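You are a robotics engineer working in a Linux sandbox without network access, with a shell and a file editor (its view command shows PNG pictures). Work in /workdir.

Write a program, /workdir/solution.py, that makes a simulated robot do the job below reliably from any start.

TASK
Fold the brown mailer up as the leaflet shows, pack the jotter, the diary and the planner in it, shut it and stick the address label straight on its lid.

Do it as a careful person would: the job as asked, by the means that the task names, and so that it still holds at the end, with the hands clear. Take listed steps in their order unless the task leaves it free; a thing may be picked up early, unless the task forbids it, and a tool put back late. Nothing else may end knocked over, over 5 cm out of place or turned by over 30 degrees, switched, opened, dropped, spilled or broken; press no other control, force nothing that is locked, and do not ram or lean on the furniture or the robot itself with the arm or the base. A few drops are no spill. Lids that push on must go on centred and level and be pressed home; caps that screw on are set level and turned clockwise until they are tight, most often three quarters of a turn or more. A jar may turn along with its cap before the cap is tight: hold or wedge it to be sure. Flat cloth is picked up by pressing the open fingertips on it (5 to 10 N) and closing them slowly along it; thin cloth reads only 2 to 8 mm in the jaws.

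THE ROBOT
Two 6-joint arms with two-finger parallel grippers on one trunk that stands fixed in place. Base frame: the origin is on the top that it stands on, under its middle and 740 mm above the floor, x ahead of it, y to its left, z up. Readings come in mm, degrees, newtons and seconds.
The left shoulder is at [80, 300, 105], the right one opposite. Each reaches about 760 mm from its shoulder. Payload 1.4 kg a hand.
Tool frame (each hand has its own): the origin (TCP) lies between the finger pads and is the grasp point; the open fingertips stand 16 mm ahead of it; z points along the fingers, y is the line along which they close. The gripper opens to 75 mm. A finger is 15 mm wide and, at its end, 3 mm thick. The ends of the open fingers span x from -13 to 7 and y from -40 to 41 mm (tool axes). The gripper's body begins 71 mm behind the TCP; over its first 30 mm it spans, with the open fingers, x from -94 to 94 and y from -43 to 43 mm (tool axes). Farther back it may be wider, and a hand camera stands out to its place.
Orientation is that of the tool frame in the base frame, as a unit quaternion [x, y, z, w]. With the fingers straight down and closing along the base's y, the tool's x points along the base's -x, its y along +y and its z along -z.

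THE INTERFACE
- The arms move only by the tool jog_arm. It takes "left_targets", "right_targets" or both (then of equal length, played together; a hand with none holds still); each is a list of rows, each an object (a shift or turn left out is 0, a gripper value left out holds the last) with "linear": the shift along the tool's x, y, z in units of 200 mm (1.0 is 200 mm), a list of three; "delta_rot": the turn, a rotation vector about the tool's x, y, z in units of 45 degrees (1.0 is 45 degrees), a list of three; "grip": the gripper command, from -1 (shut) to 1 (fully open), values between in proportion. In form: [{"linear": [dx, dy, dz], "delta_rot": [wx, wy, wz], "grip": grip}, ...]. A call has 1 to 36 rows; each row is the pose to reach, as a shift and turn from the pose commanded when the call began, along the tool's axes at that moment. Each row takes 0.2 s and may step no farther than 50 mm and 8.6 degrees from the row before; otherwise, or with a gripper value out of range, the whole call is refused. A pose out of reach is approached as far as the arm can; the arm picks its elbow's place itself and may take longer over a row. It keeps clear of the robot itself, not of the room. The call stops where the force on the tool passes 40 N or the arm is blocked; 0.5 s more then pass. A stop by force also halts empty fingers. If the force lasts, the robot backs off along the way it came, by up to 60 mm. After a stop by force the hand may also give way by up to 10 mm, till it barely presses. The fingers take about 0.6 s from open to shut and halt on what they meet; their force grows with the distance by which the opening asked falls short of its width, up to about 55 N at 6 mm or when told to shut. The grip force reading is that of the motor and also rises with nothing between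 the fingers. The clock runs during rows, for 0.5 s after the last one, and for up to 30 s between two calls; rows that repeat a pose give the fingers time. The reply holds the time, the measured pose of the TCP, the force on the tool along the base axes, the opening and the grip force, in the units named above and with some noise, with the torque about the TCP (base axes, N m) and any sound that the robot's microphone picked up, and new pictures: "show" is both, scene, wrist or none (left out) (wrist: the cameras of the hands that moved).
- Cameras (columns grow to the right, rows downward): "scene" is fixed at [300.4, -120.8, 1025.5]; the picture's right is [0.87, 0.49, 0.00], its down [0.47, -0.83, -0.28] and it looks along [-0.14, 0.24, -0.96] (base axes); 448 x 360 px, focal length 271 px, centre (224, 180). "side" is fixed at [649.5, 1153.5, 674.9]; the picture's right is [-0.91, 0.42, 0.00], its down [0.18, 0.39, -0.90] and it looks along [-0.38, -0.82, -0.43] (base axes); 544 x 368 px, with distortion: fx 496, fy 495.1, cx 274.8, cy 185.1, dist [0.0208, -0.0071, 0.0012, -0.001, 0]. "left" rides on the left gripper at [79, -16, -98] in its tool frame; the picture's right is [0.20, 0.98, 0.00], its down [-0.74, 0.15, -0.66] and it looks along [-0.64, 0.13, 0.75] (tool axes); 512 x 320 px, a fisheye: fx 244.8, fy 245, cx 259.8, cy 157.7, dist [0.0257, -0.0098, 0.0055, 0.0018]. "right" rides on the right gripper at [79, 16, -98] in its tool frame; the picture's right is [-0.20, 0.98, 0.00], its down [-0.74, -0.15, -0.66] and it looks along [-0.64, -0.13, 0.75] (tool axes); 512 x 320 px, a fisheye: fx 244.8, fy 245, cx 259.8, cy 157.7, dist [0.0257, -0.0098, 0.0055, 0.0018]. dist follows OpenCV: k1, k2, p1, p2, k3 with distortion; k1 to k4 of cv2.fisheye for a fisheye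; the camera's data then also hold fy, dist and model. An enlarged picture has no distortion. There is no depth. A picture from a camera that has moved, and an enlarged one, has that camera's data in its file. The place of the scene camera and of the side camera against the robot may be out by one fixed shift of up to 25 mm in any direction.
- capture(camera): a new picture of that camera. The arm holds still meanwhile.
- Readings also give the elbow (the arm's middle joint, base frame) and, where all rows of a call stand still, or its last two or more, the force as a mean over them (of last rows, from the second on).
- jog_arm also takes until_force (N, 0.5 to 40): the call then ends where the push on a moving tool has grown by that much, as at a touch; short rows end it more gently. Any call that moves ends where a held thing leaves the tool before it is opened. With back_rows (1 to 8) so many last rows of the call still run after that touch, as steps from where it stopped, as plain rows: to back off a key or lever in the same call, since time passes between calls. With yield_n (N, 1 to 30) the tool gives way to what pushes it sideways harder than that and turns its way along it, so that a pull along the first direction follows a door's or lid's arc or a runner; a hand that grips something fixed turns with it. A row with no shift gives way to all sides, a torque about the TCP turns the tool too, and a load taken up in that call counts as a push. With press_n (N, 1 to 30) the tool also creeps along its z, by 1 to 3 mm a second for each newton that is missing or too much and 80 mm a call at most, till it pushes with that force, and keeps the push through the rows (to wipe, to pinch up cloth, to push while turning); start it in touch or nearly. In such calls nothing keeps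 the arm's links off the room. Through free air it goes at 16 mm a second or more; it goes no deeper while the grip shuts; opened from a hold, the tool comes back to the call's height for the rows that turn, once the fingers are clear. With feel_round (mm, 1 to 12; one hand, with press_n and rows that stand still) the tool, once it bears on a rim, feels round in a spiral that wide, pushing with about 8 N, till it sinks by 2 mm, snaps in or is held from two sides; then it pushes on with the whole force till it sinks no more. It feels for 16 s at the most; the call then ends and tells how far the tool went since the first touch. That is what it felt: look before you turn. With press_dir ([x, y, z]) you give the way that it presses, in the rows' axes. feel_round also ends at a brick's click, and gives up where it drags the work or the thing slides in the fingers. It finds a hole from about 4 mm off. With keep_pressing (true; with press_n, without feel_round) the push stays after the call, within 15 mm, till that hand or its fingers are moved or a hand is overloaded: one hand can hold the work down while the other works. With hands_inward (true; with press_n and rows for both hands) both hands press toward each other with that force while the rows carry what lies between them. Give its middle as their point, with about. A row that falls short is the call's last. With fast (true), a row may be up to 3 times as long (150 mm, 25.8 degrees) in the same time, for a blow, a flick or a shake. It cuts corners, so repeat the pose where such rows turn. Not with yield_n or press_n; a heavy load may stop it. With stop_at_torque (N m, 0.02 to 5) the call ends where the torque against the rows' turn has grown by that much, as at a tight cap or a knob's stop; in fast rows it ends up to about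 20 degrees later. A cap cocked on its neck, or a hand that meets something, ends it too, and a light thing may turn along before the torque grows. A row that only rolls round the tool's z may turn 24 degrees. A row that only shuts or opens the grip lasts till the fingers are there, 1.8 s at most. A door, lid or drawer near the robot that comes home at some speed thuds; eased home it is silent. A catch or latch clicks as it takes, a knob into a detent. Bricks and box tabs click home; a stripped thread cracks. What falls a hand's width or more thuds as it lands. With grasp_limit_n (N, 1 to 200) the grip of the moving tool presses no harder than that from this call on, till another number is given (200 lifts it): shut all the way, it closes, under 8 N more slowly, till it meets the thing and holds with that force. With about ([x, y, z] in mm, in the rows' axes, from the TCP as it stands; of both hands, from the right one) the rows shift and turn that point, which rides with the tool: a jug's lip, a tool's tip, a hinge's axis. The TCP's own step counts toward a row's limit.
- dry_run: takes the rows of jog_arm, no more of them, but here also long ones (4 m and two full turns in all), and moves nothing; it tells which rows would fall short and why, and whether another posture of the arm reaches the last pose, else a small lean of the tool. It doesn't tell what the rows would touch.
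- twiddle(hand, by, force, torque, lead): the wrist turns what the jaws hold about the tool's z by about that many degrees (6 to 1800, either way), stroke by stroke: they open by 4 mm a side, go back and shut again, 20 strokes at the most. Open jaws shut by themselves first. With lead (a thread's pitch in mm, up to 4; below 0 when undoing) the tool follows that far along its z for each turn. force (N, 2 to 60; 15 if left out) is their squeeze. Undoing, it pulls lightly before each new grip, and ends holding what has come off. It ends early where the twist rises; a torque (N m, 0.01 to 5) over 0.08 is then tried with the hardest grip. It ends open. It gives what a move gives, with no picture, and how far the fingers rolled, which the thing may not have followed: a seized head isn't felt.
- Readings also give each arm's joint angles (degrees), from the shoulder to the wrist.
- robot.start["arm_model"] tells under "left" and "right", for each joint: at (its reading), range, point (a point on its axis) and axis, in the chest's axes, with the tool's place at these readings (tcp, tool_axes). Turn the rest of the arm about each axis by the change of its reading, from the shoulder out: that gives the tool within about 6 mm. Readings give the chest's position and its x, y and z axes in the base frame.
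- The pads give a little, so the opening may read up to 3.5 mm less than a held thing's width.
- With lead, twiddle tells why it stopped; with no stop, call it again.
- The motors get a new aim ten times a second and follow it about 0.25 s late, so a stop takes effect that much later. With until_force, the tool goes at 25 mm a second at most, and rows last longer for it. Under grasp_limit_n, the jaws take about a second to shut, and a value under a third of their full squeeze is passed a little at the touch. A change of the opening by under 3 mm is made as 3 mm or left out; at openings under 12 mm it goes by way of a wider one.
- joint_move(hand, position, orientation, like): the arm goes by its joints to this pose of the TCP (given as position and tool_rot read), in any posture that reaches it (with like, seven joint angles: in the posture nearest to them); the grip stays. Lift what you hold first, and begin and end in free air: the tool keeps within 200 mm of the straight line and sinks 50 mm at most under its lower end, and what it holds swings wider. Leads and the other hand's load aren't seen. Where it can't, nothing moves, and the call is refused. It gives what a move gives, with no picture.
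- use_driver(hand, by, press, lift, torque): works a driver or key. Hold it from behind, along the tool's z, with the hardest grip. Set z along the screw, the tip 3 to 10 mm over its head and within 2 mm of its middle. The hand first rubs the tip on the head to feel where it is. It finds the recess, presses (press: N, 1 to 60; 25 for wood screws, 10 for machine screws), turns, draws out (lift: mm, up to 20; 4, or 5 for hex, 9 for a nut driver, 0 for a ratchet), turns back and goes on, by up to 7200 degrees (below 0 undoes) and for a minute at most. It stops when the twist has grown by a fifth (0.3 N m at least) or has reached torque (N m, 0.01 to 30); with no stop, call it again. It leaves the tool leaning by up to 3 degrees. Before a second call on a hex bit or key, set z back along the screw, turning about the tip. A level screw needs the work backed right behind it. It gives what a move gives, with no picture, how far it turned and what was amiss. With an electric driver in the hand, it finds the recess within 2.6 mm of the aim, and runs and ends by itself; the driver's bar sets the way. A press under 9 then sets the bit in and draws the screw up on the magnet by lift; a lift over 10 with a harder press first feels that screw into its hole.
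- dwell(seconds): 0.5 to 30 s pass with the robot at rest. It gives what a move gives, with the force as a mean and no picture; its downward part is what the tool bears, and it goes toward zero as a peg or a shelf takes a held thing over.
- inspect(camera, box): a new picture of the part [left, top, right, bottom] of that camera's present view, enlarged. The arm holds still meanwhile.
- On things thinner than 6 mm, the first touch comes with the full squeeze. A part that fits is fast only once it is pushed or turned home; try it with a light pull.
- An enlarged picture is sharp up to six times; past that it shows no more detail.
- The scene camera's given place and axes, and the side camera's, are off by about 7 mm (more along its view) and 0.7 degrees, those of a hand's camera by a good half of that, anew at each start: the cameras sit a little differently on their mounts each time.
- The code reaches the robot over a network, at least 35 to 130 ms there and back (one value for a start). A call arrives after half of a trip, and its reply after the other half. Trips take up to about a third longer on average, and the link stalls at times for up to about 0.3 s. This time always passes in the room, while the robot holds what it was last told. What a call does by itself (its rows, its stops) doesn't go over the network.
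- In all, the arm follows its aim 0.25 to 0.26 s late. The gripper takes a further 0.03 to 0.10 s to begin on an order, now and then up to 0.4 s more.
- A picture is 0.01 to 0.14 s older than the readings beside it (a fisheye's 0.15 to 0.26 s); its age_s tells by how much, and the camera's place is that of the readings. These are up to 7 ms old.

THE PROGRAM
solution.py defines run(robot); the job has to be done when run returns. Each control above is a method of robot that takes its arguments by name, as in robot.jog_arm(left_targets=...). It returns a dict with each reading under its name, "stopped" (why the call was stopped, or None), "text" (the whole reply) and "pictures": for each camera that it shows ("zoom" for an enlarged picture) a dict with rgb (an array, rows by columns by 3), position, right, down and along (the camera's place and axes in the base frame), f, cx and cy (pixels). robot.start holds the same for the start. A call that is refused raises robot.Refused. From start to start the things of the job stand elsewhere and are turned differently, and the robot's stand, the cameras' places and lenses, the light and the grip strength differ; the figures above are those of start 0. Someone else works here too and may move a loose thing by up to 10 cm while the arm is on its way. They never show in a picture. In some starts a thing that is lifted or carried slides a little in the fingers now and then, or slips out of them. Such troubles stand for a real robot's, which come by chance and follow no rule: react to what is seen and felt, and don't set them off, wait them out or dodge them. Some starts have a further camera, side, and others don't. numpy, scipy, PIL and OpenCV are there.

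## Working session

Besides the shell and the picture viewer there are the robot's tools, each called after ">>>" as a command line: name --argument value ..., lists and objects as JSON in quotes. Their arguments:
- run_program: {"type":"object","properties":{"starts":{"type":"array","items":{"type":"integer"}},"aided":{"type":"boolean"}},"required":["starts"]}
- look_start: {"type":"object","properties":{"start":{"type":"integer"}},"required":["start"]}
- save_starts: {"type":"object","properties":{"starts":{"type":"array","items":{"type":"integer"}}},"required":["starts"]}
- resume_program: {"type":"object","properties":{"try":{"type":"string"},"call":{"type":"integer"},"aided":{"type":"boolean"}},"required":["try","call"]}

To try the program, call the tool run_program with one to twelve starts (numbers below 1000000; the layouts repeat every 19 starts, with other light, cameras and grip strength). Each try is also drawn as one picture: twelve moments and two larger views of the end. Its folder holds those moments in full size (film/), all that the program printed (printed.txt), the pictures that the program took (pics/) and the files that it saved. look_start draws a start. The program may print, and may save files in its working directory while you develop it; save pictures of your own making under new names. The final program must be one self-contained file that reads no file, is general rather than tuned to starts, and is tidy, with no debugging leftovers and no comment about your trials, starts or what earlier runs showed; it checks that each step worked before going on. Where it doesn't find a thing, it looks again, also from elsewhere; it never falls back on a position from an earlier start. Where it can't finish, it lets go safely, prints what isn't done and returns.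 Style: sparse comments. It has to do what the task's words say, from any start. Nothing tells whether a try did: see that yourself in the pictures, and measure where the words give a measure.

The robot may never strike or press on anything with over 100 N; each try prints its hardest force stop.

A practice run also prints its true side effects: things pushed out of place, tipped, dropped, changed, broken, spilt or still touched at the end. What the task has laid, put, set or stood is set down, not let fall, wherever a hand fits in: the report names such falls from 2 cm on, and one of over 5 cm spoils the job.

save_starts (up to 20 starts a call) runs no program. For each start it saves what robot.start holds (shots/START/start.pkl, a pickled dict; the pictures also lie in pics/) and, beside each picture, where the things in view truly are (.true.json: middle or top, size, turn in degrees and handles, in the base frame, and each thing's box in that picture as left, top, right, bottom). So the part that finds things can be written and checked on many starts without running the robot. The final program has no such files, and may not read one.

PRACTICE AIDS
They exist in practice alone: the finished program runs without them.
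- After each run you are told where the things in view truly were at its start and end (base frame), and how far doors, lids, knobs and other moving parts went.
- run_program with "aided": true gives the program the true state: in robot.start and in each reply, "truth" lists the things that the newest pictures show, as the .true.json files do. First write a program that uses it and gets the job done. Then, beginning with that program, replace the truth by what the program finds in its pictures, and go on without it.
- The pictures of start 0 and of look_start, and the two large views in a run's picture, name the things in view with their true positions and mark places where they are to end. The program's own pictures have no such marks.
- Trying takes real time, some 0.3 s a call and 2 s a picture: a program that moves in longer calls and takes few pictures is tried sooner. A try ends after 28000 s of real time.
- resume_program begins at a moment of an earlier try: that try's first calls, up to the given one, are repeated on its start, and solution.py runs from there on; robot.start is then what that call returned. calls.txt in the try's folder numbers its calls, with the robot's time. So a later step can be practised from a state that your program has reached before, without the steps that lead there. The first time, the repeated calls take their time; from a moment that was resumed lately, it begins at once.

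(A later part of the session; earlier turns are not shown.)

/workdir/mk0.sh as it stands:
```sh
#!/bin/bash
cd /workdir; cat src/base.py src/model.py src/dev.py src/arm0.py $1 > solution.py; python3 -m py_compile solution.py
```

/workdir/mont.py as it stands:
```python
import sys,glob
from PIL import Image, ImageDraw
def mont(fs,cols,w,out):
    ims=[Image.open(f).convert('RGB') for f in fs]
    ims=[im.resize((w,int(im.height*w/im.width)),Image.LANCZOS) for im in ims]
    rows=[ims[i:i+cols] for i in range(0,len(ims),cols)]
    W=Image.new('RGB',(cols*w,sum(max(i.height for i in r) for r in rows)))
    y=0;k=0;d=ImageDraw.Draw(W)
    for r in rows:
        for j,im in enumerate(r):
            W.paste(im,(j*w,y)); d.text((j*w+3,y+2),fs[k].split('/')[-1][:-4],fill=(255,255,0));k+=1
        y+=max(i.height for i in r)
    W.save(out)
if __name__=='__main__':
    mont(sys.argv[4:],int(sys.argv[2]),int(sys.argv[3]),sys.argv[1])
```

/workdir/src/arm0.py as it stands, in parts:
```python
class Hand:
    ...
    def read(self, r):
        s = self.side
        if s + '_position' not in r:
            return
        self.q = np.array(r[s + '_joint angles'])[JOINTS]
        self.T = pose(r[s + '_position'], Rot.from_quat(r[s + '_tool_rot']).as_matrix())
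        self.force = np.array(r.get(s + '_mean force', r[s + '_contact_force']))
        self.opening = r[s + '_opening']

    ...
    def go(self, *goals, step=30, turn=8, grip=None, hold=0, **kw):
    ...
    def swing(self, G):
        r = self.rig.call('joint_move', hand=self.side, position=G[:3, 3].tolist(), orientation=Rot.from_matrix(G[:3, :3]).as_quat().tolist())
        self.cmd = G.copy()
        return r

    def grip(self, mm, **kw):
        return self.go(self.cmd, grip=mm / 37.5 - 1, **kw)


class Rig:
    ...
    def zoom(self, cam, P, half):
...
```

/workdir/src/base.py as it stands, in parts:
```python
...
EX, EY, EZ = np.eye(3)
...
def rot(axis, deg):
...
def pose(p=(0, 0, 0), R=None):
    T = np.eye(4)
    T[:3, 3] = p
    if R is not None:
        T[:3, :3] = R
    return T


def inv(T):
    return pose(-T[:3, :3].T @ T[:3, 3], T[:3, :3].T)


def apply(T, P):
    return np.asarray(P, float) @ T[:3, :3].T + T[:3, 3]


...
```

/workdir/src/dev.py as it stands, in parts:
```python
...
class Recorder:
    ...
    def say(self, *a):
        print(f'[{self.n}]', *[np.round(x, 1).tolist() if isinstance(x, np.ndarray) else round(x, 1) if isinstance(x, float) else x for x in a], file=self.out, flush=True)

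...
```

>>> run_program --starts '[1]' --aided true

```text
start 1: the program ran to its end; ended at 30 s after 50 calls; force stops 0; side effects: none; picture: runs/004_start1/film.png
truly, at the start (base frame, mm): brown mailer middle [240.0, 153.0, 2.0], turned 84.0 degrees; jotter middle [303.0, -129.0, 8.0], turned 105.0 degrees; brown mailer inside top [236.0, 154.0, 3.0], turned 84.0 degrees; diary middle [193.0, -196.0, 8.0], turned 93.0 degrees; planner middle [83.0, -112.0, 8.0], turned 106.0 degrees; address label middle [217.0, 475.0, 75.0], turned 107.0 degrees; brown mailer right front ear middle [341.0, 265.0, 2.0], turned to -0.0 degrees (shut 90.0, open 0.0); spare roller middle [258.0, -350.0, 17.0], turned 90.0 degrees; brown mailer right wall top middle [256.0, 319.0, 2.0], turned to 0.0 degrees (shut 90.0, open 0.0); brown mailer right outer wall middle [253.0, 284.0, 2.0], turned to -0.0 degrees (shut 90.0, open 0.0); brown mailer right inner wall middle [259.0, 354.0, 2.0], turned to 0.0 degrees (shut 90.0, open 0.0); brown mailer front wall middle [331.0, 144.0, 2.0], turned to 0.0 degrees (shut 90.0, open 0.0); brown mailer right back ear middle [162.0, 283.0, 2.0], turned to 0.0 degrees (shut 90.0, open 0.0); nylon spacer middle [198.0, -500.0, 122.0], turned 90.0 degrees; rubber roller middle [198.0, -500.0, 145.0], turned 90.0 degrees; worn roller middle [198.0, -500.0, 99.0], turned 90.0 degrees
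truly, at the end (base frame, mm): brown mailer middle [240.0, 153.0, 2.0], turned 84.0 degrees; jotter middle [303.0, -129.0, 8.0], turned 105.0 degrees; brown mailer inside top [236.0, 154.0, 3.0], turned 84.0 degrees; diary middle [193.0, -196.0, 8.0], turned 93.0 degrees; planner middle [83.0, -112.0, 8.0], turned 106.0 degrees; address label middle [217.0, 475.0, 75.0], turned 107.0 degrees; spare roller middle [258.0, -350.0, 17.0], turned 90.0 degrees; nylon spacer middle [198.0, -500.0, 122.0], turned 90.0 degrees; rubber roller middle [198.0, -500.0, 145.0], turned 90.0 degrees; worn roller middle [198.0, -500.0, 99.0], turned 90.0 degrees; nylon spacer middle [198.0, -500.0, 76.0], turned 90.0 degrees; rubber roller middle [198.0, -500.0, 53.0], turned 90.0 degrees; brown mailer left inner wall middle [220.0, -48.0, 2.0], turned to 0.0 degrees (shut 90.0, open 0.0); brown mailer right front ear middle [341.0, 265.0, 2.0], turned to -0.0 degrees (shut 90.0, open 0.0); brown mailer left front ear middle [318.0, 24.0, 2.0], turned to -0.0 degrees (shut 90.0, open 0.0); brown mailer left wall top middle [223.0, -13.0, 2.0], turned to 0.0 degrees (shut 90.0, open 0.0)
truly, parts that move: brown mailer right front ear turns from 90 (shut) to 0 (open) degrees: -0 at the start, -0 to -0 on the way, -0 at the end; brown mailer right wall top turns from 90 (shut) to 0 (open) degrees: 0 at the start, 0 to 0 on the way, 0 at the end; brown mailer right outer wall turns from 90 (shut) to 0 (open) degrees: -0 at the start, -0 to -0 on the way, -0 at the end; brown mailer right inner wall turns from 90 (shut) to 0 (open) degrees: 0 at the start, 0 to 0 on the way, 0 at the end; brown mailer front wall turns from 90 (shut) to 0 (open) degrees: 0 at the start, 0 to 0 on the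 way, 0 at the end; brown mailer right back ear turns from 90 (shut) to 0 (open) degrees: 0 at the start, 0 to 0 on the way, 0 at the end; brown mailer left inner wall turns from 90 (shut) to 0 (open) degrees: 0 at the start, 0 to 0 on the way, 0 at the end; brown mailer left front ear turns from 90 (shut) to 0 (open) degrees: -0 at the start, -0 to -0 on the way, -0 at the end
```

```bash
cd /workdir; ls runs/004_start1 runs/004_start1/pics | tr '\n' ' '; cut -c1-220 runs/004_start1/log.txt | grep -v zoom; python3 mont.py v/a.png 4 448 $(ls runs/004_start1/pics/*.png | tail -n +5 | head -14)
```

```text
runs/004_start1: calls.txt film film.png log.pkl log.txt pics printed.txt solution.py  runs/004_start1/pics: 000_left.json 000_left.png 000_right.json 000_right.png 000_scene.json 000_scene.png 000_side.json 000_side.png 002_zoom.json 002_zoom.png 003_zoom.json 003_zoom.png 004_zoom.json 004_zoom.png 005_zoom.json 005_zoom.png 006_zoom.json 006_zoom.png 007_zoom.json 007_zoom.png 008_zoom.json 008_zoom.png 010_right.json 010_right.png 015_left.json 015_left.png 018_left.json 018_left.png 022_left.json 022_left.png 025_left.json 025_left.png 028_left.json 028_left.png 032_left.json 032_left.png 035_zoom.json 035_zoom.png 036_zoom.json 036_zoom.png 038_zoom.json 038_zoom.png 039_zoom.json 039_zoom.png 043_zoom.json 043_zoom.png 044_zoom.json 044_zoom.png 046_zoom.json 046_zoom.png 047_zoom.json 047_zoom.png 051_zoom.json 051_zoom.png 052_zoom.json 052_zoom.png 054_zoom.json 054_zoom.png 055_zoom.json 055_zoom.png [1] joint l 1.4 [250.1, 620.4, 189.9] F [0.8, 0.5, 0.7] q [-59.0, 5.0, 86.0, 58.0, 90.0, 1.0] o 74.9 
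[9] joint r 3.0 [330.0, -99.7, 199.8] F [1.3, 0.4, 0.8] q [34.0, -15.0, 110.0, 41.0, 82.0, -8.0] o 74.9 
[11] joint r 4.3 [400.1, -299.8, 130.0] F [-6.1, 0.0, -2.3] q [0.0, 25.0, 72.0, 82.0, 90.0, -0.0] o 74.9 
[12] joint l 5.9 [330.4, 199.5, 139.8] F [-4.0, 0.9, -2.7] q [20.0, 13.0, 86.0, 80.0, 90.0, 1.0] o 74.9 
[12] err [0.4, -0.5, -0.2] [-0.0, -0.1, 0.3]
[15] joint l 8.0 [260.8, 119.4, 139.4] F [2.3, -1.9, 0.7] q [42.0, 9.0, 91.0, 80.0, 90.0, 2.0] o 74.9 
[15] err [0.8, -0.6, -0.6] [0.1, -0.1, -0.1]
[18] joint l 10.0 [199.8, 120.0, 149.9] F [1.4, -1.9, 1.0] q [53.0, -9.0, 106.0, 73.0, 89.0, -7.0] o 74.9 
[18] err [-0.2, 0.0, -0.1] [0.1, 0.1, 0.2]
[21] joint l 12.5 [300.7, 150.2, 140.2] F [-3.1, 1.7, -1.3] q [41.0, 4.0, 98.0, 79.0, 90.0, -79.0] o 74.9 
[21] err [0.7, 0.2, 0.2] [-0.0, -0.2, 0.3]
[24] joint l 14.6 [260.1, 180.0, 100.5] F [0.7, -0.9, -0.2] q [42.0, -7.0, 117.0, 70.0, 90.0, -78.0] o 74.9 
[24] err [0.1, 0.0, 0.5] [0.2, 0.1, 0.3]
[27] joint l 17.3 [300.3, 179.7, 130.2] F [-1.9, 0.7, -1.3] q [18.0, 3.0, 101.0, 76.0, 90.0, 63.0] o 74.9 
[27] err [0.3, -0.3, 0.2] [-0.0, -0.3, -0.1]
[30] joint l 19.8 [550.3, 400.2, 258.4] F [1.5, 1.2, -0.4] q [-17.0, 0.0, 119.0, -29.0, 73.0, 0.0] o 74.9 
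[31] jog_a l 20.5 [550.1, 400.3, 259.3] F [1.0, 0.6, -0.7] q [-17.0, 0.0, 119.0, -29.0, 73.0, 0.0] o 74.9 
[34] jog_a l 21.7 [550.4, 400.5, 259.9] F [-0.4, 0.1, -0.8] q [-17.0, 0.0, 118.0, -29.0, 73.0, 0.0] o 0.0 
[37] joint l 23.1 [550.3, 399.8, 260.3] F [0.0, 0.0, 1.3] q [-10.0, 2.0, 128.0, -39.0, 80.0, -90.0] o 0.0 
[38] jog_a l 24.3 [550.0, 400.3, 259.9] F [-0.5, 0.2, 0.6] q [-10.0, 2.0, 128.0, -39.0, 80.0, -90.0] o 74.9 
[41] jog_a l 25.6 [550.0, 400.2, 260.0] F [-0.2, 0.2, 0.0] q [-10.0, 2.0, 128.0, -39.0, 80.0, -90.0] o 0.0 
[44] joint l 27.5 [550.1, 400.2, 259.4] F [-3.8, -2.0, -1.2] q [-24.0, 7.0, 122.0, -39.0, 66.0, 90.0] o 0.0 
[45] jog_a l 28.7 [550.1, 400.1, 259.8] F [0.3, 0.3, -0.4] q [-24.0, 7.0, 122.0, -39.0, 66.0, 90.0] o 74.6 
[48] jog_a l 29.9 [550.2, 400.2, 259.8] F [-0.2, -0.0, 0.0] q [-24.0, 7.0, 122.0, -39.0, 66.0, 90.0] o 0.0 
```

View /workdir/v/a.png

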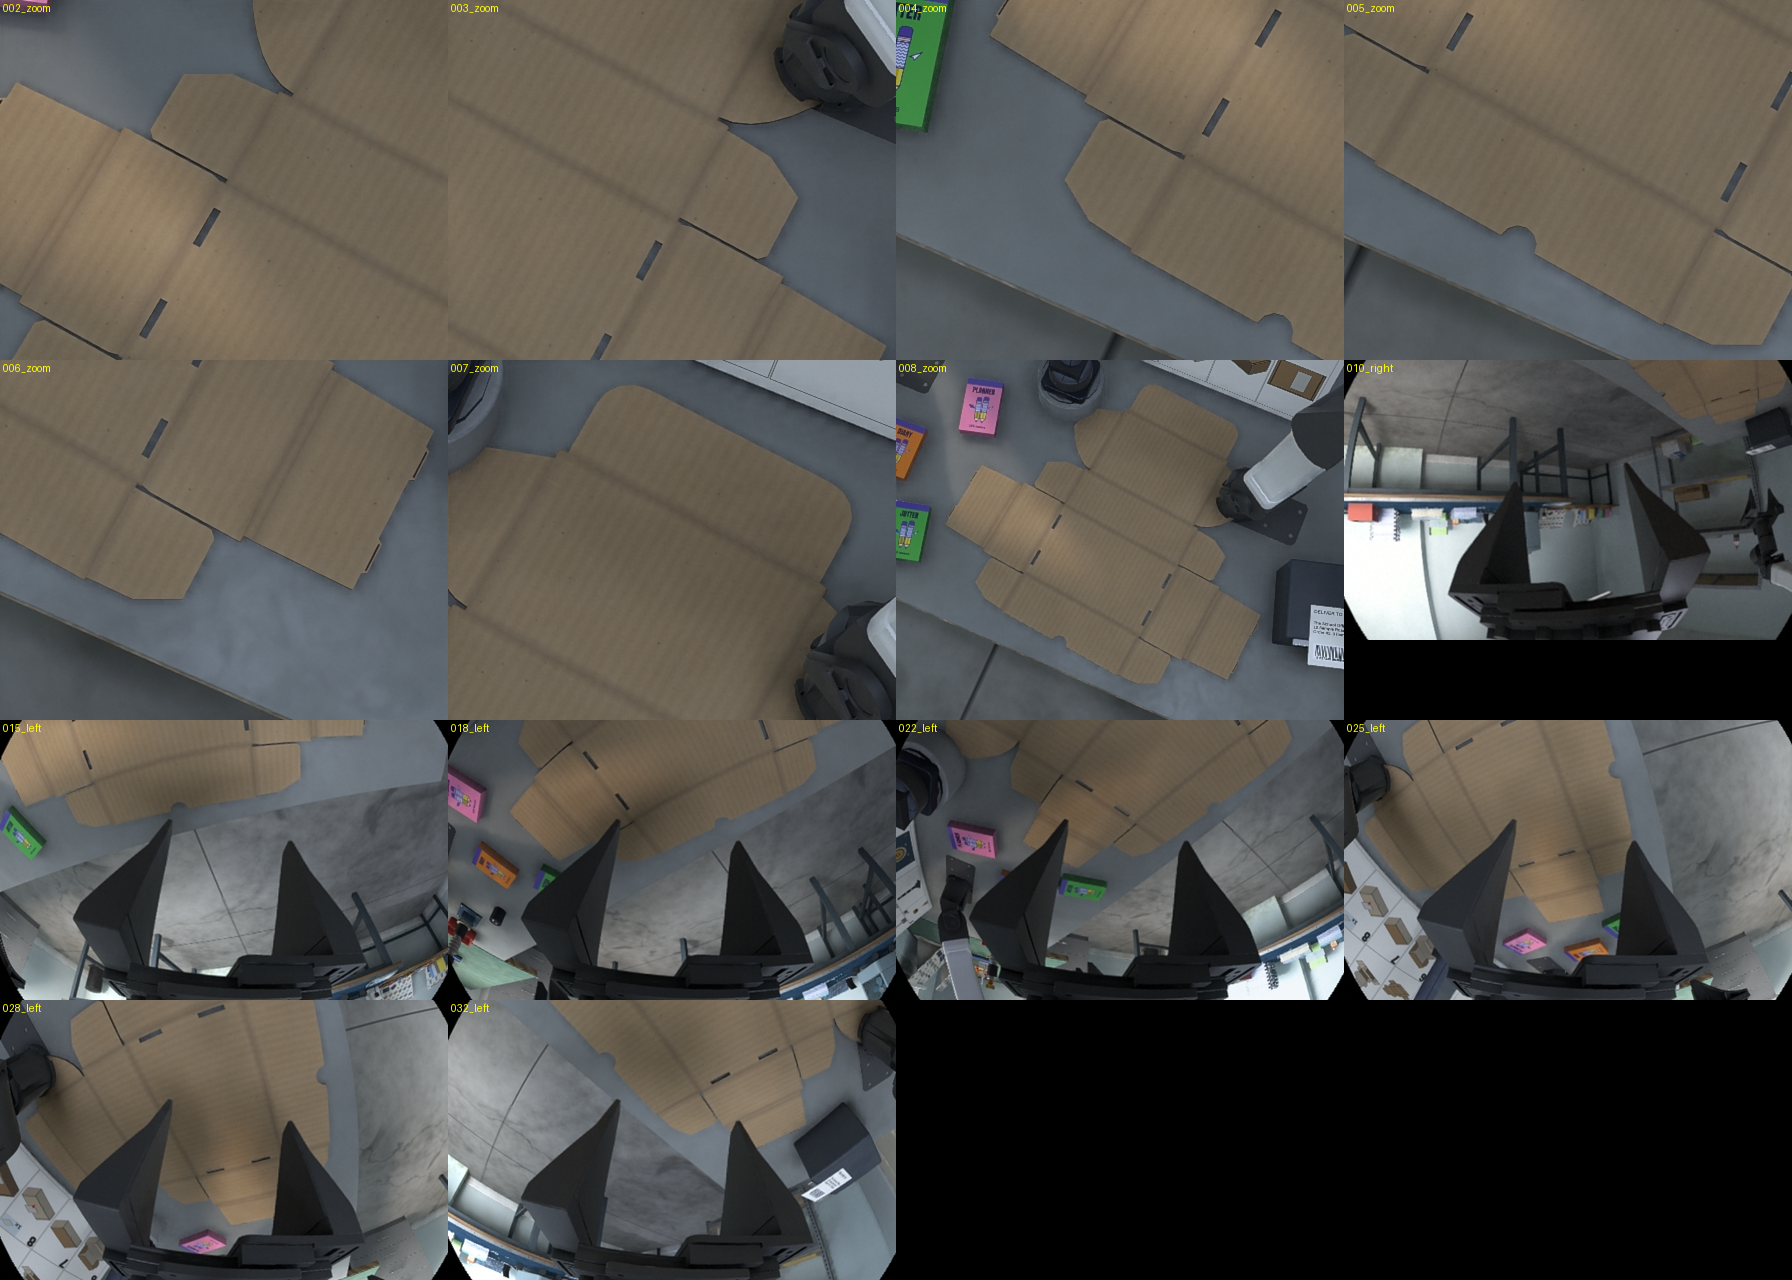

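```bash
cd /workdir; cat > t_rect.py <<'E'
exec(open('src/base.py').read())
import json,glob
from PIL import Image
M=pose((240,153,3),rot(EZ,-6))
S=2.5
xs=np.arange(-270,150,1/S); ys=np.arange(-260,260,1/S)
X,Y=np.meshgrid(xs,ys,indexing='ij')
P=apply(M,np.stack([X,Y,0*X],-1))
out=np.zeros(X.shape+(3,),np.uint8)
for n in [8,2,3,4,5,6,7]:
    c=json.load(open(f'runs/004_start1/pics/{n:03d}_zoom.json')); im=np.array(Image.open(f'runs/004_start1/pics/{n:03d}_zoom.png').convert('RGB'))
    p=P-c['position']; d=p@c['along']; u=c['cx']+c['f']*(p@c['right'])/d; v=c['cy']+c['f']*(p@c['down'])/d
    ok=(u>1)&(v>1)&(u<im.shape[1]-2)&(v<im.shape[0]-2)
    w=cv2.remap(im,u.astype('f4')-.5,v.astype('f4')-.5,cv2.INTER_CUBIC)
    out[ok]=w[ok]
np.save('v/rect.npy',out)
o=np.clip((out.astype(float)-40)*1.8,0,255).astype('u1')
for x in range(-250,150,50):
    r=int((x+270)*S); o[r,::6]=(255,255,0); cv2.putText(o,str(x),(0,r),0,.4,(255,255,0))
for y in range(-250,260,50):
    r=int((y+260)*S); o[::6,r]=(255,255,0); cv2.putText(o,str(y),(r,12),0,.4,(255,255,0))
Image.fromarray(o).save('v/a.png')
E
python3 t_rect.py; python3 mont.py v/b.png 4 448 $(ls runs/004_start1/pics/*.png | tail -n 12)
```

```text
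(no output)
```

View /workdir/v/a.png

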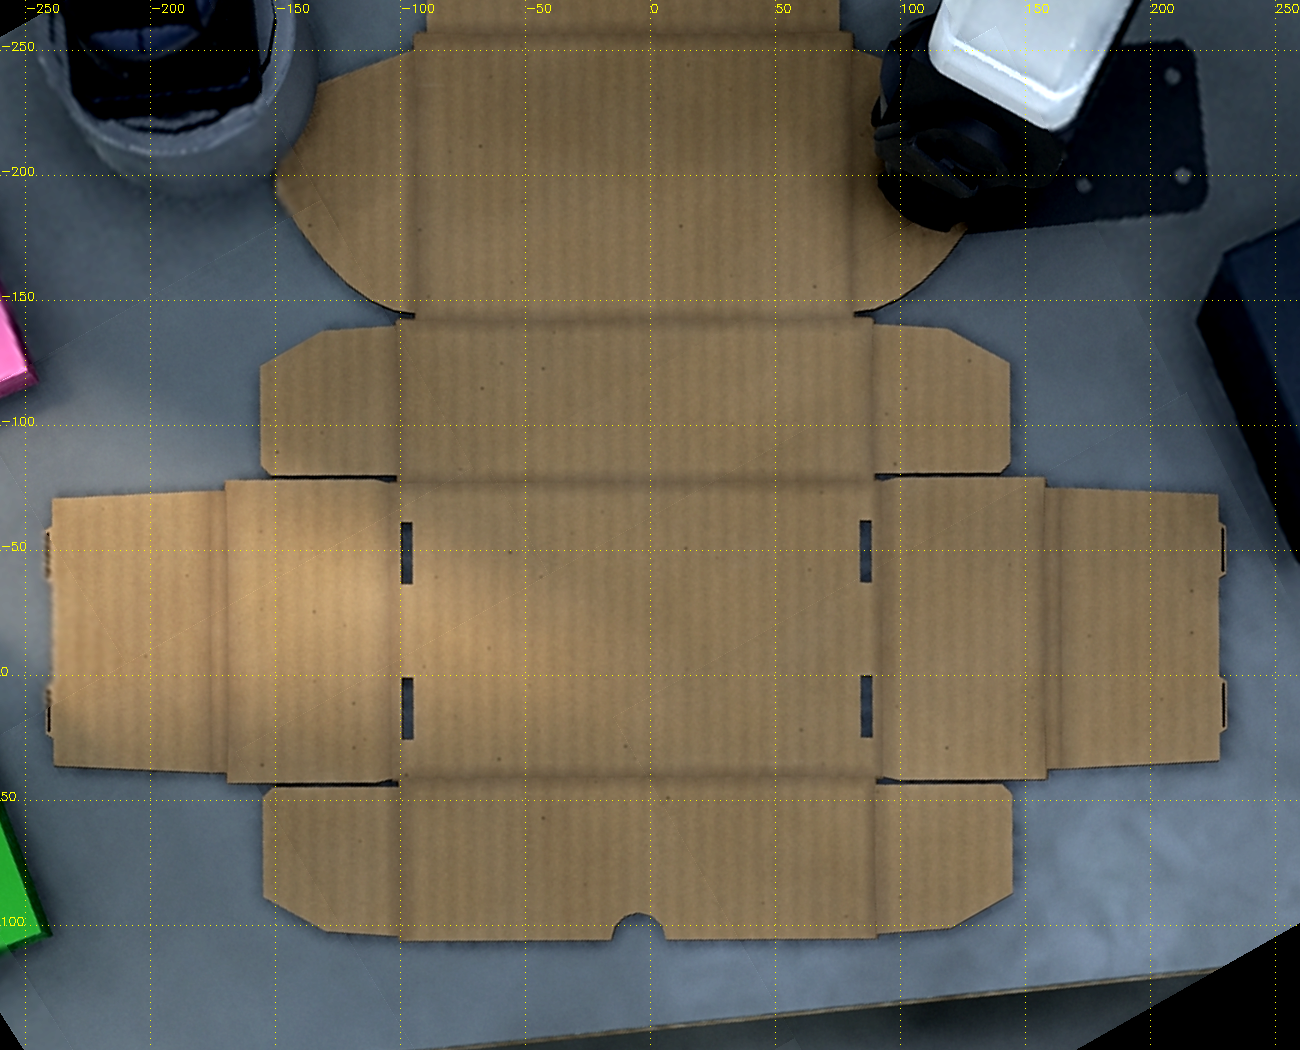

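View /workdir/v/b.png

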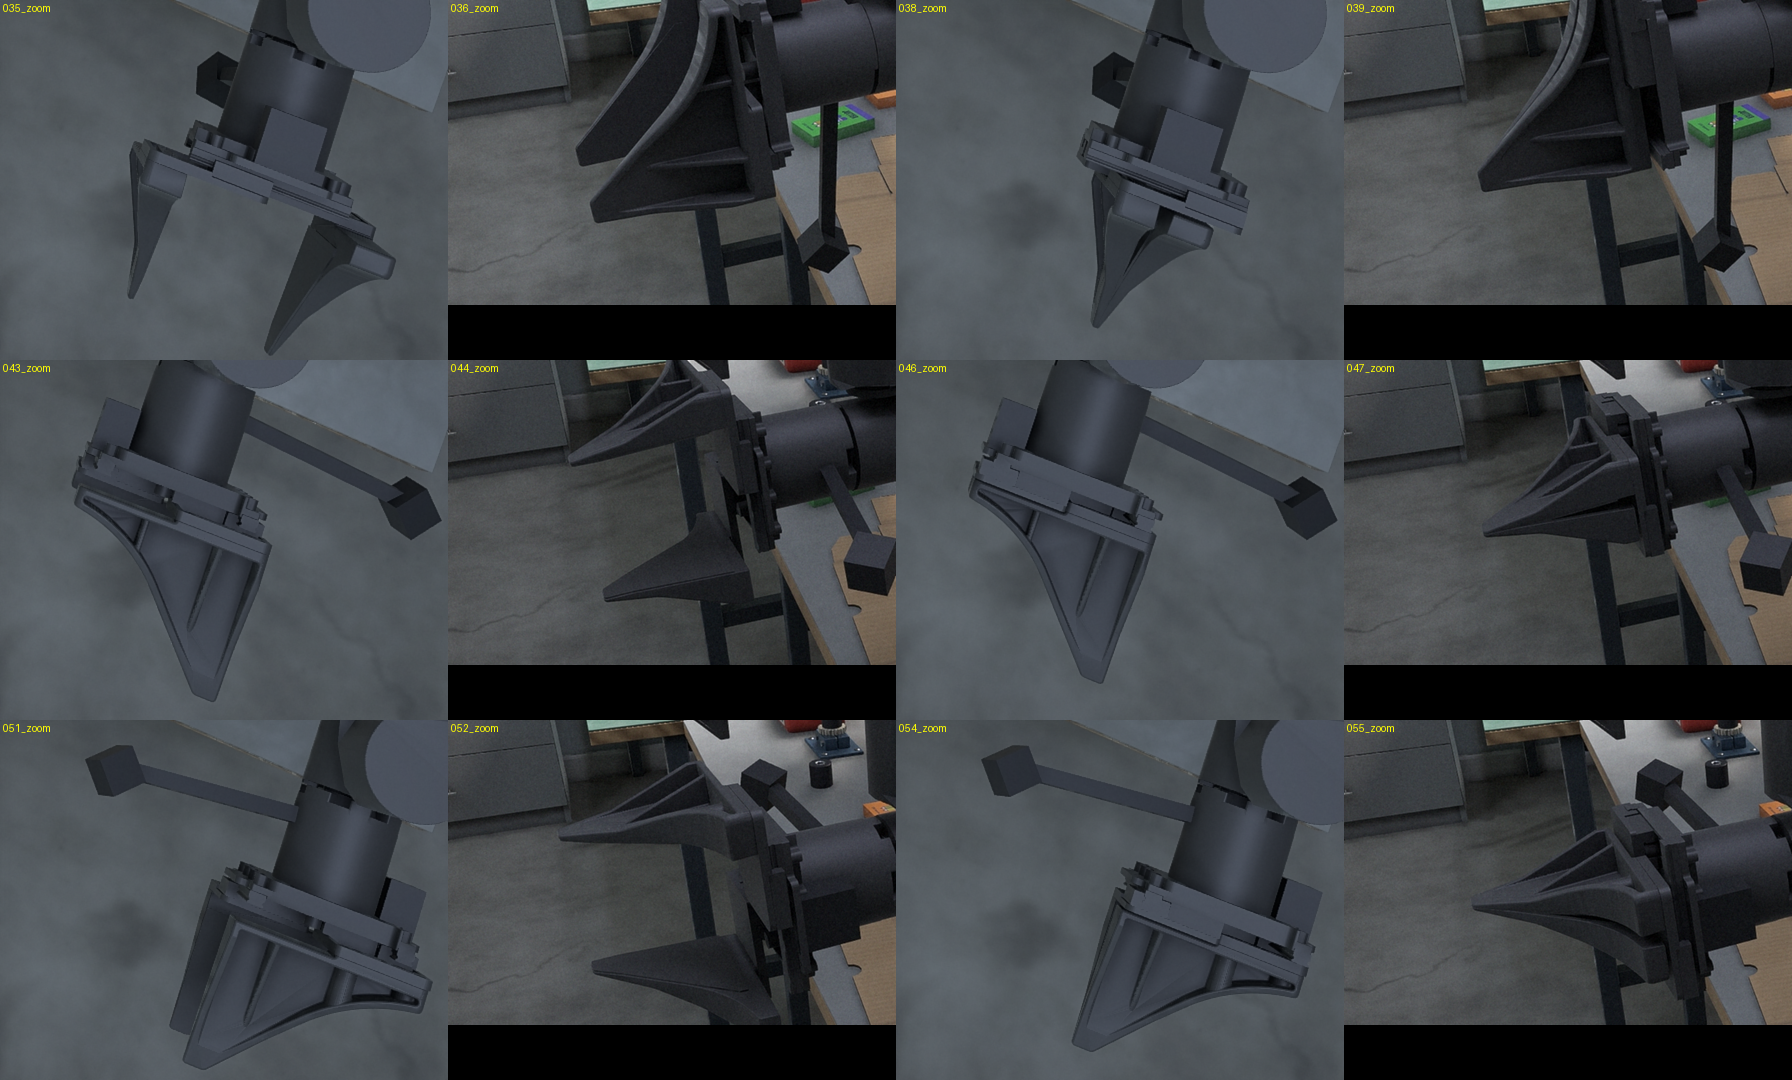

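```bash
cd /workdir; cat >> src/arm0.py <<'E'


def down(x, y, z, az=0, lean=0, leanaz=None):
    la = az if leanaz is None else leanaz
    R = rot(rot(EZ, la) @ EY, -lean) @ rot(EZ, az) @ np.diag([-1., 1, -1])
    return pose((x, y, z), R)


def shift(T, d):
    return pose(T[:3, 3] + d, T[:3, :3])


def tip(p, R, at=(-3, 0, 8)):
    return pose(np.asarray(p) - R @ np.asarray(at, float), R)
E
cat > exp/e2.py <<'E'
def main(rig, L, R, say):
    L.swing(down(240, 153, 60, -90+30))
    L.grip(60)
    L.go(shift(L.cmd, (0, 0, -35)))
    L.go(shift(L.cmd, (0, 0, -35)), step=5, until_force=6)
    for k in range(4):
        L.go(shift(L.cmd, (0, 0, -2)), hold=2)
    rig.zoom('side', (240, 153, 30), 100)
    L.go(L.cmd, hold=6, press_n=8)
    for d in [(0, -40, 0), (0, -40, 0), (0, 80, 0), (0, 40, 0), (0, 40, 0), (0, 40, 0), (60, -100, 0)]:
        L.go(shift(L.cmd, d), step=10, press_n=8)
        rig.zoom('scene', (170, 160, 0), 330)
E
./mk0.sh exp/e2.py
```

```text
(no output)
```

>>> run_program --starts '[1]' --aided true

```text
start 1: the program ran to its end; ended at 23 s after 24 calls; force stops 0; side effects: order is still touched; picture: runs/005_start1/film.png
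truly, at the start (base frame, mm): brown mailer middle [240.0, 153.0, 2.0], turned 84.0 degrees; jotter middle [303.0, -129.0, 8.0], turned 105.0 degrees; brown mailer inside top [236.0, 154.0, 3.0], turned 84.0 degrees; diary middle [193.0, -196.0, 8.0], turned 93.0 degrees; planner middle [83.0, -112.0, 8.0], turned 106.0 degrees; address label middle [217.0, 475.0, 75.0], turned 107.0 degrees; brown mailer right front ear middle [341.0, 265.0, 2.0], turned to -0.0 degrees (shut 90.0, open 0.0); spare roller middle [258.0, -350.0, 17.0], turned 90.0 degrees; brown mailer right wall top middle [256.0, 319.0, 2.0], turned to 0.0 degrees (shut 90.0, open 0.0); brown mailer right outer wall middle [253.0, 284.0, 2.0], turned to -0.0 degrees (shut 90.0, open 0.0); brown mailer right inner wall middle [259.0, 354.0, 2.0], turned to 0.0 degrees (shut 90.0, open 0.0); brown mailer front wall middle [331.0, 144.0, 2.0], turned to 0.0 degrees (shut 90.0, open 0.0); brown mailer right back ear middle [162.0, 283.0, 2.0], turned to 0.0 degrees (shut 90.0, open 0.0); nylon spacer middle [198.0, -500.0, 122.0], turned 90.0 degrees; rubber roller middle [198.0, -500.0, 145.0], turned 90.0 degrees; worn roller middle [198.0, -500.0, 99.0], turned 90.0 degrees
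truly, at the end (base frame, mm): brown mailer middle [264.0, 113.0, 2.0], turned 78.0 degrees; jotter middle [306.0, -138.0, 8.0], turned 115.0 degrees; brown mailer inside top [260.0, 114.0, 3.0], turned 78.0 degrees; diary middle [193.0, -196.0, 8.0], turned 93.0 degrees; planner middle [83.0, -112.0, 8.0], turned 106.0 degrees; address label middle [217.0, 475.0, 75.0], turned 107.0 degrees; brown mailer right outer wall middle [291.0, 241.0, 2.0], turned to 0.0 degrees (shut 90.0, open 0.0); brown mailer right wall top middle [298.0, 276.0, 2.0], turned to -0.0 degrees (shut 90.0, open 0.0); brown mailer right front ear middle [377.0, 213.0, 2.0], turned to 0.3 degrees (shut 90.0, open 0.0); brown mailer right back ear middle [200.0, 250.0, 2.0], turned to 0.5 degrees (shut 90.0, open 0.0); brown mailer right inner wall middle [305.0, 311.0, 2.0], turned to 0.0 degrees (shut 90.0, open 0.0); brown mailer front wall middle [353.0, 94.0, 2.0], turned to 0.2 degrees (shut 90.0, open 0.0); brown mailer back wall middle [174.0, 132.0, 2.0], turned to 0.0 degrees (shut 90.0, open 0.0); spare roller middle [258.0, -350.0, 17.0], turned 90.0 degrees; brown mailer right lid wing middle [109.0, 259.0, 2.0], turned to 0.3 degrees (shut 90.0, open 0.0); brown mailer lid middle [86.0, 150.0, 2.0], turned to 0.0 degrees (shut 90.0, open 0.0)
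truly, parts that move: brown mailer right front ear turns from 90 (shut) to 0 (open) degrees: -0 at the start, -0 to 0.3 on the way, 0.3 at the end; brown mailer right wall top turns from 90 (shut) to 0 (open) degrees: 0 at the start, 0 to 0 on the way, -0 at the end; brown mailer right outer wall turns from 90 (shut) to 0 (open) degrees: -0 at the start, -0 to -0 on the way, 0 at the end; brown mailer right inner wall turns from 90 (shut) to 0 (open) degrees: 0 at the start, 0 to 0 on the way, 0 at the end; brown mailer front wall turns from 90 (shut) to 0 (open) degrees: 0 at the start, 0 to 0.3 on the way, 0.2 at the end; brown mailer right back ear turns from 90 (shut) to 0 (open) degrees: 0 at the start, 0 to 0.5 on the way, 0.5 at the end; brown mailer back wall turns from 90 (shut) to 0 (open) degrees: -0 at the start, -0 to 0.1 on the way, 0 at the end; brown mailer left outer wall turns from 90 (shut) to 0 (open) degrees: -0 at the start, -0 to 0.3 on the way, 0.2 at the end
```

```bash
cd /workdir; cat > last.sh <<'E'
#!/bin/bash
# last.sh [cols] [width] [skip] : log and montage of the newest run
cd /workdir; d=$(ls -d runs/* | sort -V | tail -1); echo $d; cut -c1-260 $d/log.txt | tail -n ${N:-60}
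python3 mont.py v/a.png ${1:-4} ${2:-448} $(ls $d/pics/*.png | grep -v '/000_' | tail -n ${3:-12})
E
chmod +x last.sh; ./last.sh
```

```text
runs/005_start1
[1] joint l 1.3 [239.9, 151.9, 60.2] F [1.8, -2.2, 0.6] q [42.0, 2.0, 117.0, 60.0, 90.0, -17.0] o 74.9 
[2] jog_a l 2.2 [239.8, 152.8, 59.9] F [1.0, -1.2, 0.1] q [42.0, 2.0, 117.0, 60.0, 90.0, -18.0] o 60.0 
[3] jog_a l 3.2 [239.5, 152.2, 26.7] F [0.6, 0.4, 1.4] q [43.0, 5.0, 123.0, 52.0, 90.0, -17.0] o 60.0 
[4] jog_a l 4.5 [239.1, 153.8, 18.4] F [-1.3, -0.6, 0.9] q [42.0, 5.0, 124.0, 50.0, 90.0, -18.0] o 60.0 {'stopped': "stopped in row 4 (left hand): the force on the tool changed by as much as was asked; the commanded pose now lies on the row's line, as far alon
[5] jog_a l 5.6 [239.4, 153.8, 18.0] F [-2.1, 0.3, 4.6] q [42.0, 6.0, 124.0, 50.0, 90.0, -18.0] o 60.0 
[6] jog_a l 6.8 [239.2, 153.7, 17.7] F [-0.9, -0.5, 12.4] q [42.0, 6.0, 124.0, 50.0, 90.0, -18.0] o 60.0 
[7] jog_a l 7.9 [238.7, 153.9, 16.7] F [1.5, -2.5, 21.2] q [42.0, 6.0, 124.0, 50.0, 90.0, -18.0] o 59.8 
[8] jog_a l 9.1 [237.7, 154.7, 15.8] F [1.7, -1.3, 23.6] q [42.0, 6.0, 124.0, 50.0, 90.0, -18.0] o 59.8 
[9] zoom side M[240, 153, 2] yaw84 tilt0
[10] jog_a l 11.1 [239.0, 153.5, 17.6] F [0.1, -0.5, 11.0] q [42.0, 6.0, 124.0, 50.0, 90.0, -18.0] o 60.0 
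[11] jog_a l 12.4 [234.0, 130.4, 18.2] F [-2.6, 6.8, 6.1] q [48.0, 12.0, 118.0, 54.0, 92.0, -13.0] o 60.0 
[12] zoom scene M[237, 139, 2] yaw84 tilt0
[13] jog_a l 13.8 [231.0, 97.3, 18.3] F [-1.1, 7.6, 7.6] q [53.0, 18.0, 110.0, 58.0, 92.0, -9.0] o 59.8 
[14] zoom scene M[236, 115, 2] yaw83 tilt0
[15] jog_a l 16.1 [240.8, 133.0, 17.7] F [-0.7, -6.4, 12.1] q [43.0, 6.0, 123.0, 48.0, 86.0, -16.0] o 60.2 
[16] zoom scene M[240, 135, 2] yaw84 tilt0
[17] jog_a l 17.5 [243.3, 179.2, 17.8] F [1.7, -7.1, 8.9] q [36.0, 0.0, 129.0, 48.0, 87.0, -23.0] o 60.0 
[18] zoom scene M[241, 172, 2] yaw85 tilt0
[19] jog_a l 18.9 [247.1, 211.5, 17.8] F [1.5, -7.3, 8.2] q [28.0, -4.0, 133.0, 47.0, 85.0, -30.0] o 60.0 
[20] zoom scene M[240, 172, 2] yaw85 tilt0
[21] jog_a l 20.3 [245.2, 264.2, 17.8] F [-0.2, -1.5, 1.0] q [18.0, -8.0, 137.0, 49.0, 88.0, -41.0] o 60.0 
[22] zoom scene M[239, 172, 2] yaw85 tilt0
[23] jog_a l 23.3 [280.8, 192.8, 15.6] F [-5.8, 5.9, 3.0] q [32.0, 14.0, 116.0, 56.0, 92.0, -29.0] o 60.0 
[24] zoom scene M[264, 113, 2] yaw78 tilt0
```

View /workdir/v/a.png

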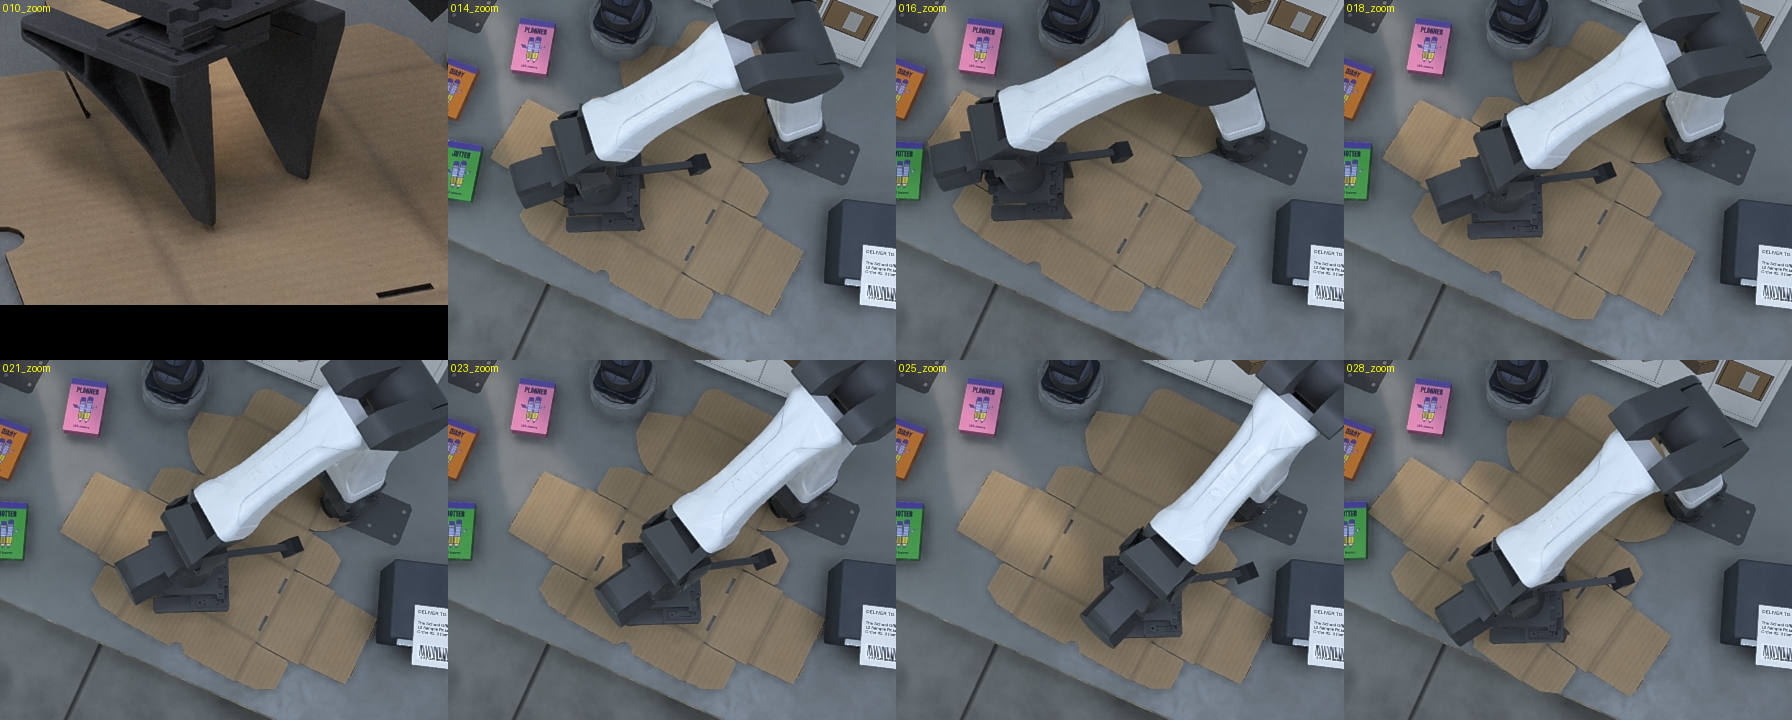

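```bash
cd /workdir; python3 - <<'E'
import pickle
L=pickle.load(open('runs/005_start1/log.pkl','rb'))
print(L[4][2]['stopped']); 
for i in (10,11,19): print([ (k,v) for k,v in L[i][2].items() if not k.startswith(('right_','chest','text','truth','left_j','left_el','left_op','left_gr'))])
E
cat > t_grip.py <<'E'
exec(open('src/base.py').read())
import json,pickle
from PIL import Image
L=pickle.load(open('runs/004_start1/log.pkl','rb'))
def view(pic,call,ax,off,ar,br):
    r=L[call][2]; T=pose(r['left_position'],Rot.from_quat(r['left_tool_rot']).as_matrix())
    S=2.5
    A,B=np.meshgrid(np.arange(*ar,1/S),np.arange(*br,1/S))
    P=np.zeros(A.shape+(3,)); P[...,ax]=A; P[...,2]=B; P[...,1-ax]=off
    c=json.load(open(f'runs/004_start1/pics/{pic}_zoom.json')); im=np.array(Image.open(f'runs/004_start1/pics/{pic}_zoom.png').convert('RGB'))
    p=apply(T,P)-c['position']; d=p@c['along']; u=c['cx']+c['f']*(p@c['right'])/d; v=c['cy']+c['f']*(p@c['down'])/d
    o=cv2.remap(im,u.astype('f4')-.5,v.astype('f4')-.5,cv2.INTER_CUBIC)
    o=np.clip((o.astype(float)-20)*2.4,0,255).astype('u1')
    for x in range(-200,200,20):
        k=int((x-ar[0])*S)
        if 0<=k<o.shape[1]: o[::5,k]=(255,255,0); cv2.putText(o,str(x),(k,10),0,.35,(255,255,0))
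        k=int((x-br[0])*S)
        if 0<=k<o.shape[0]: o[k,::5]=(255,255,0); cv2.putText(o,str(x),(0,k),0,.35,(255,255,0))
    return o
a=view('054',48,0,0,(-120,110),(-190,40)); b=view('035',31,1,0,(-100,100),(-190,40)); c=view('038',34,1,0,(-80,80),(-190,40))
Image.fromarray(np.hstack([a,b,c])).save('v/a.png')
E
python3 t_grip.py
```

```text
stopped in row 4 (left hand): the force on the tool changed by as much as was asked; the commanded pose now lies on the row's line, as far along as the tool got
[('stopped', None), ('clock', 11.1), ('left_position', [239.0, 153.5, 17.6]), ('left_tool_rot', [0.5, 0.866, -0.002, 0.0]), ('left_contact_force', [-1.6, 0.6, 7.0]), ('left_mean force', [0.14, -0.46, 11.05]), ('left_torque', [-0.12, 0.12, -0.02]), ("left joints allow a turn about the tool's z of", [100.0, -140.0]), ('pictures', {})]
[('stopped', None), ('clock', 12.4), ('left_position', [234.0, 130.4, 18.2]), ('left_tool_rot', [0.508, 0.861, 0.025, -0.025]), ('left_contact_force', [-2.6, 6.8, 6.1]), ('left_torque', [-0.03, 0.15, -0.12]), ("left joints allow a turn about the tool's z of", [110.0, -140.0]), ('pictures', {})]
[('stopped', None), ('clock', 18.9), ('left_position', [247.1, 211.5, 17.8]), ('left_tool_rot', [0.487, 0.872, -0.041, 0.035]), ('left_contact_force', [1.5, -7.3, 8.2]), ('left_torque', [-0.2, 0.19, 0.21]), ("left joints allow a turn about the tool's z of", [90.0, -160.0]), ('pictures', {})]
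```

View /workdir/v/a.png

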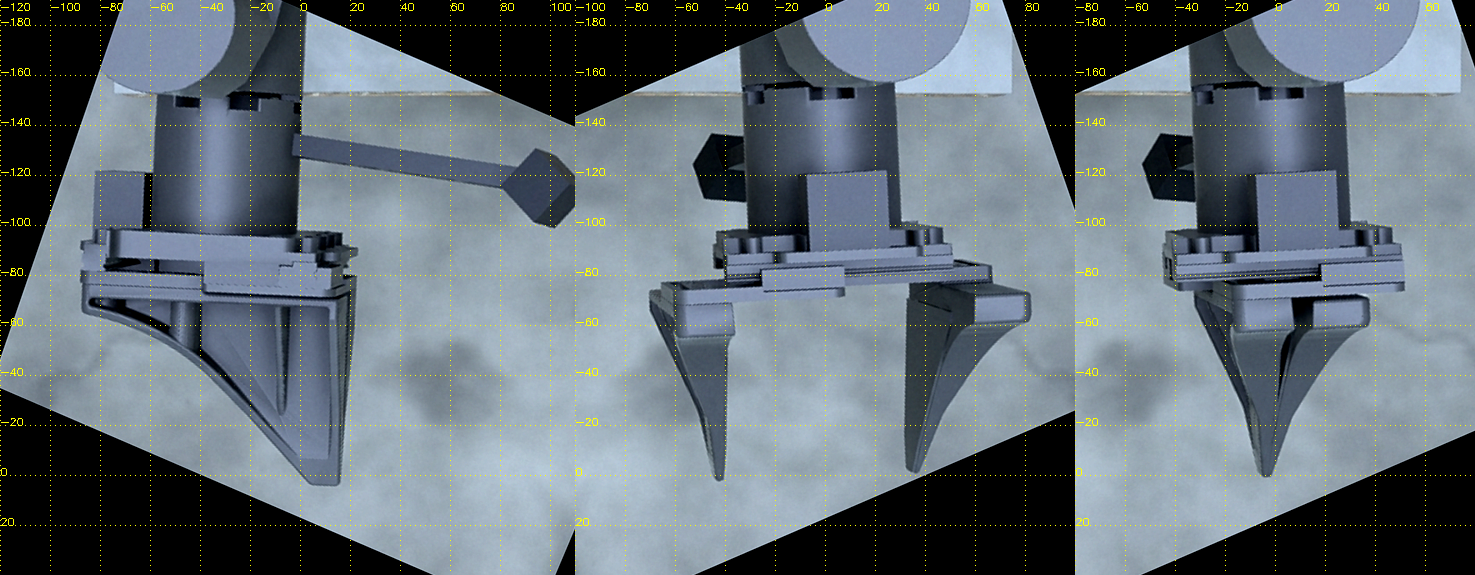

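```bash
cd /workdir
cat > exp/e3.py <<'E'
def main(rig, L, R, say):
    M = pose((240, 153, 0), rot(EZ, -6))
    m = lambda x, y, z: apply(M, (x, y, z))
    Rr = down(0, 0, 0, 67, 25)[:3, :3]
    R.grip(50)
    R.swing(tip(m(0, -30, 30), Rr, (-3, 0, 16)))
    R.go(shift(R.cmd, (0, 0, -40)), step=5, until_force=5)
    R.go(shift(R.cmd, (0, 0, -3)), hold=2)
    Rl = M[:3, :3] @ rot(EX, -30) @ np.diag([-1., 1, -1])
    F = (-2, 39, 16)
    L.swing(tip(m(0, 250, 25), Rl, F))
    L.go(shift(L.cmd, (0, 0, -40)), step=5, until_force=3)
    p = apply(inv(M), apply(L.T, F))
    say('touch', p)
    z0 = p[2]
    def shot():
        rig.zoom('side', m(0, 190, 25), 90)
    shot()
    L.go(tip(m(0, 226, z0), Rl, F), step=3, hold=1)
    say(apply(inv(M), apply(L.T, F)))
    shot()
    for a in (5, 10, 20, 30):
        r = 128
        L.go(tip(m(0, 98 + r * math.cos(math.radians(a)), z0 + r * math.sin(math.radians(a))), Rl, F), step=4, hold=1)
        say(apply(inv(M), apply(L.T, F)))
        shot()
    L.go(shift(L.cmd, m(0, 40, 0) - m(0, 0, 0)), step=8, hold=1)
    shot()
E
./mk0.sh exp/e3.py
```

```text
(no output)
```

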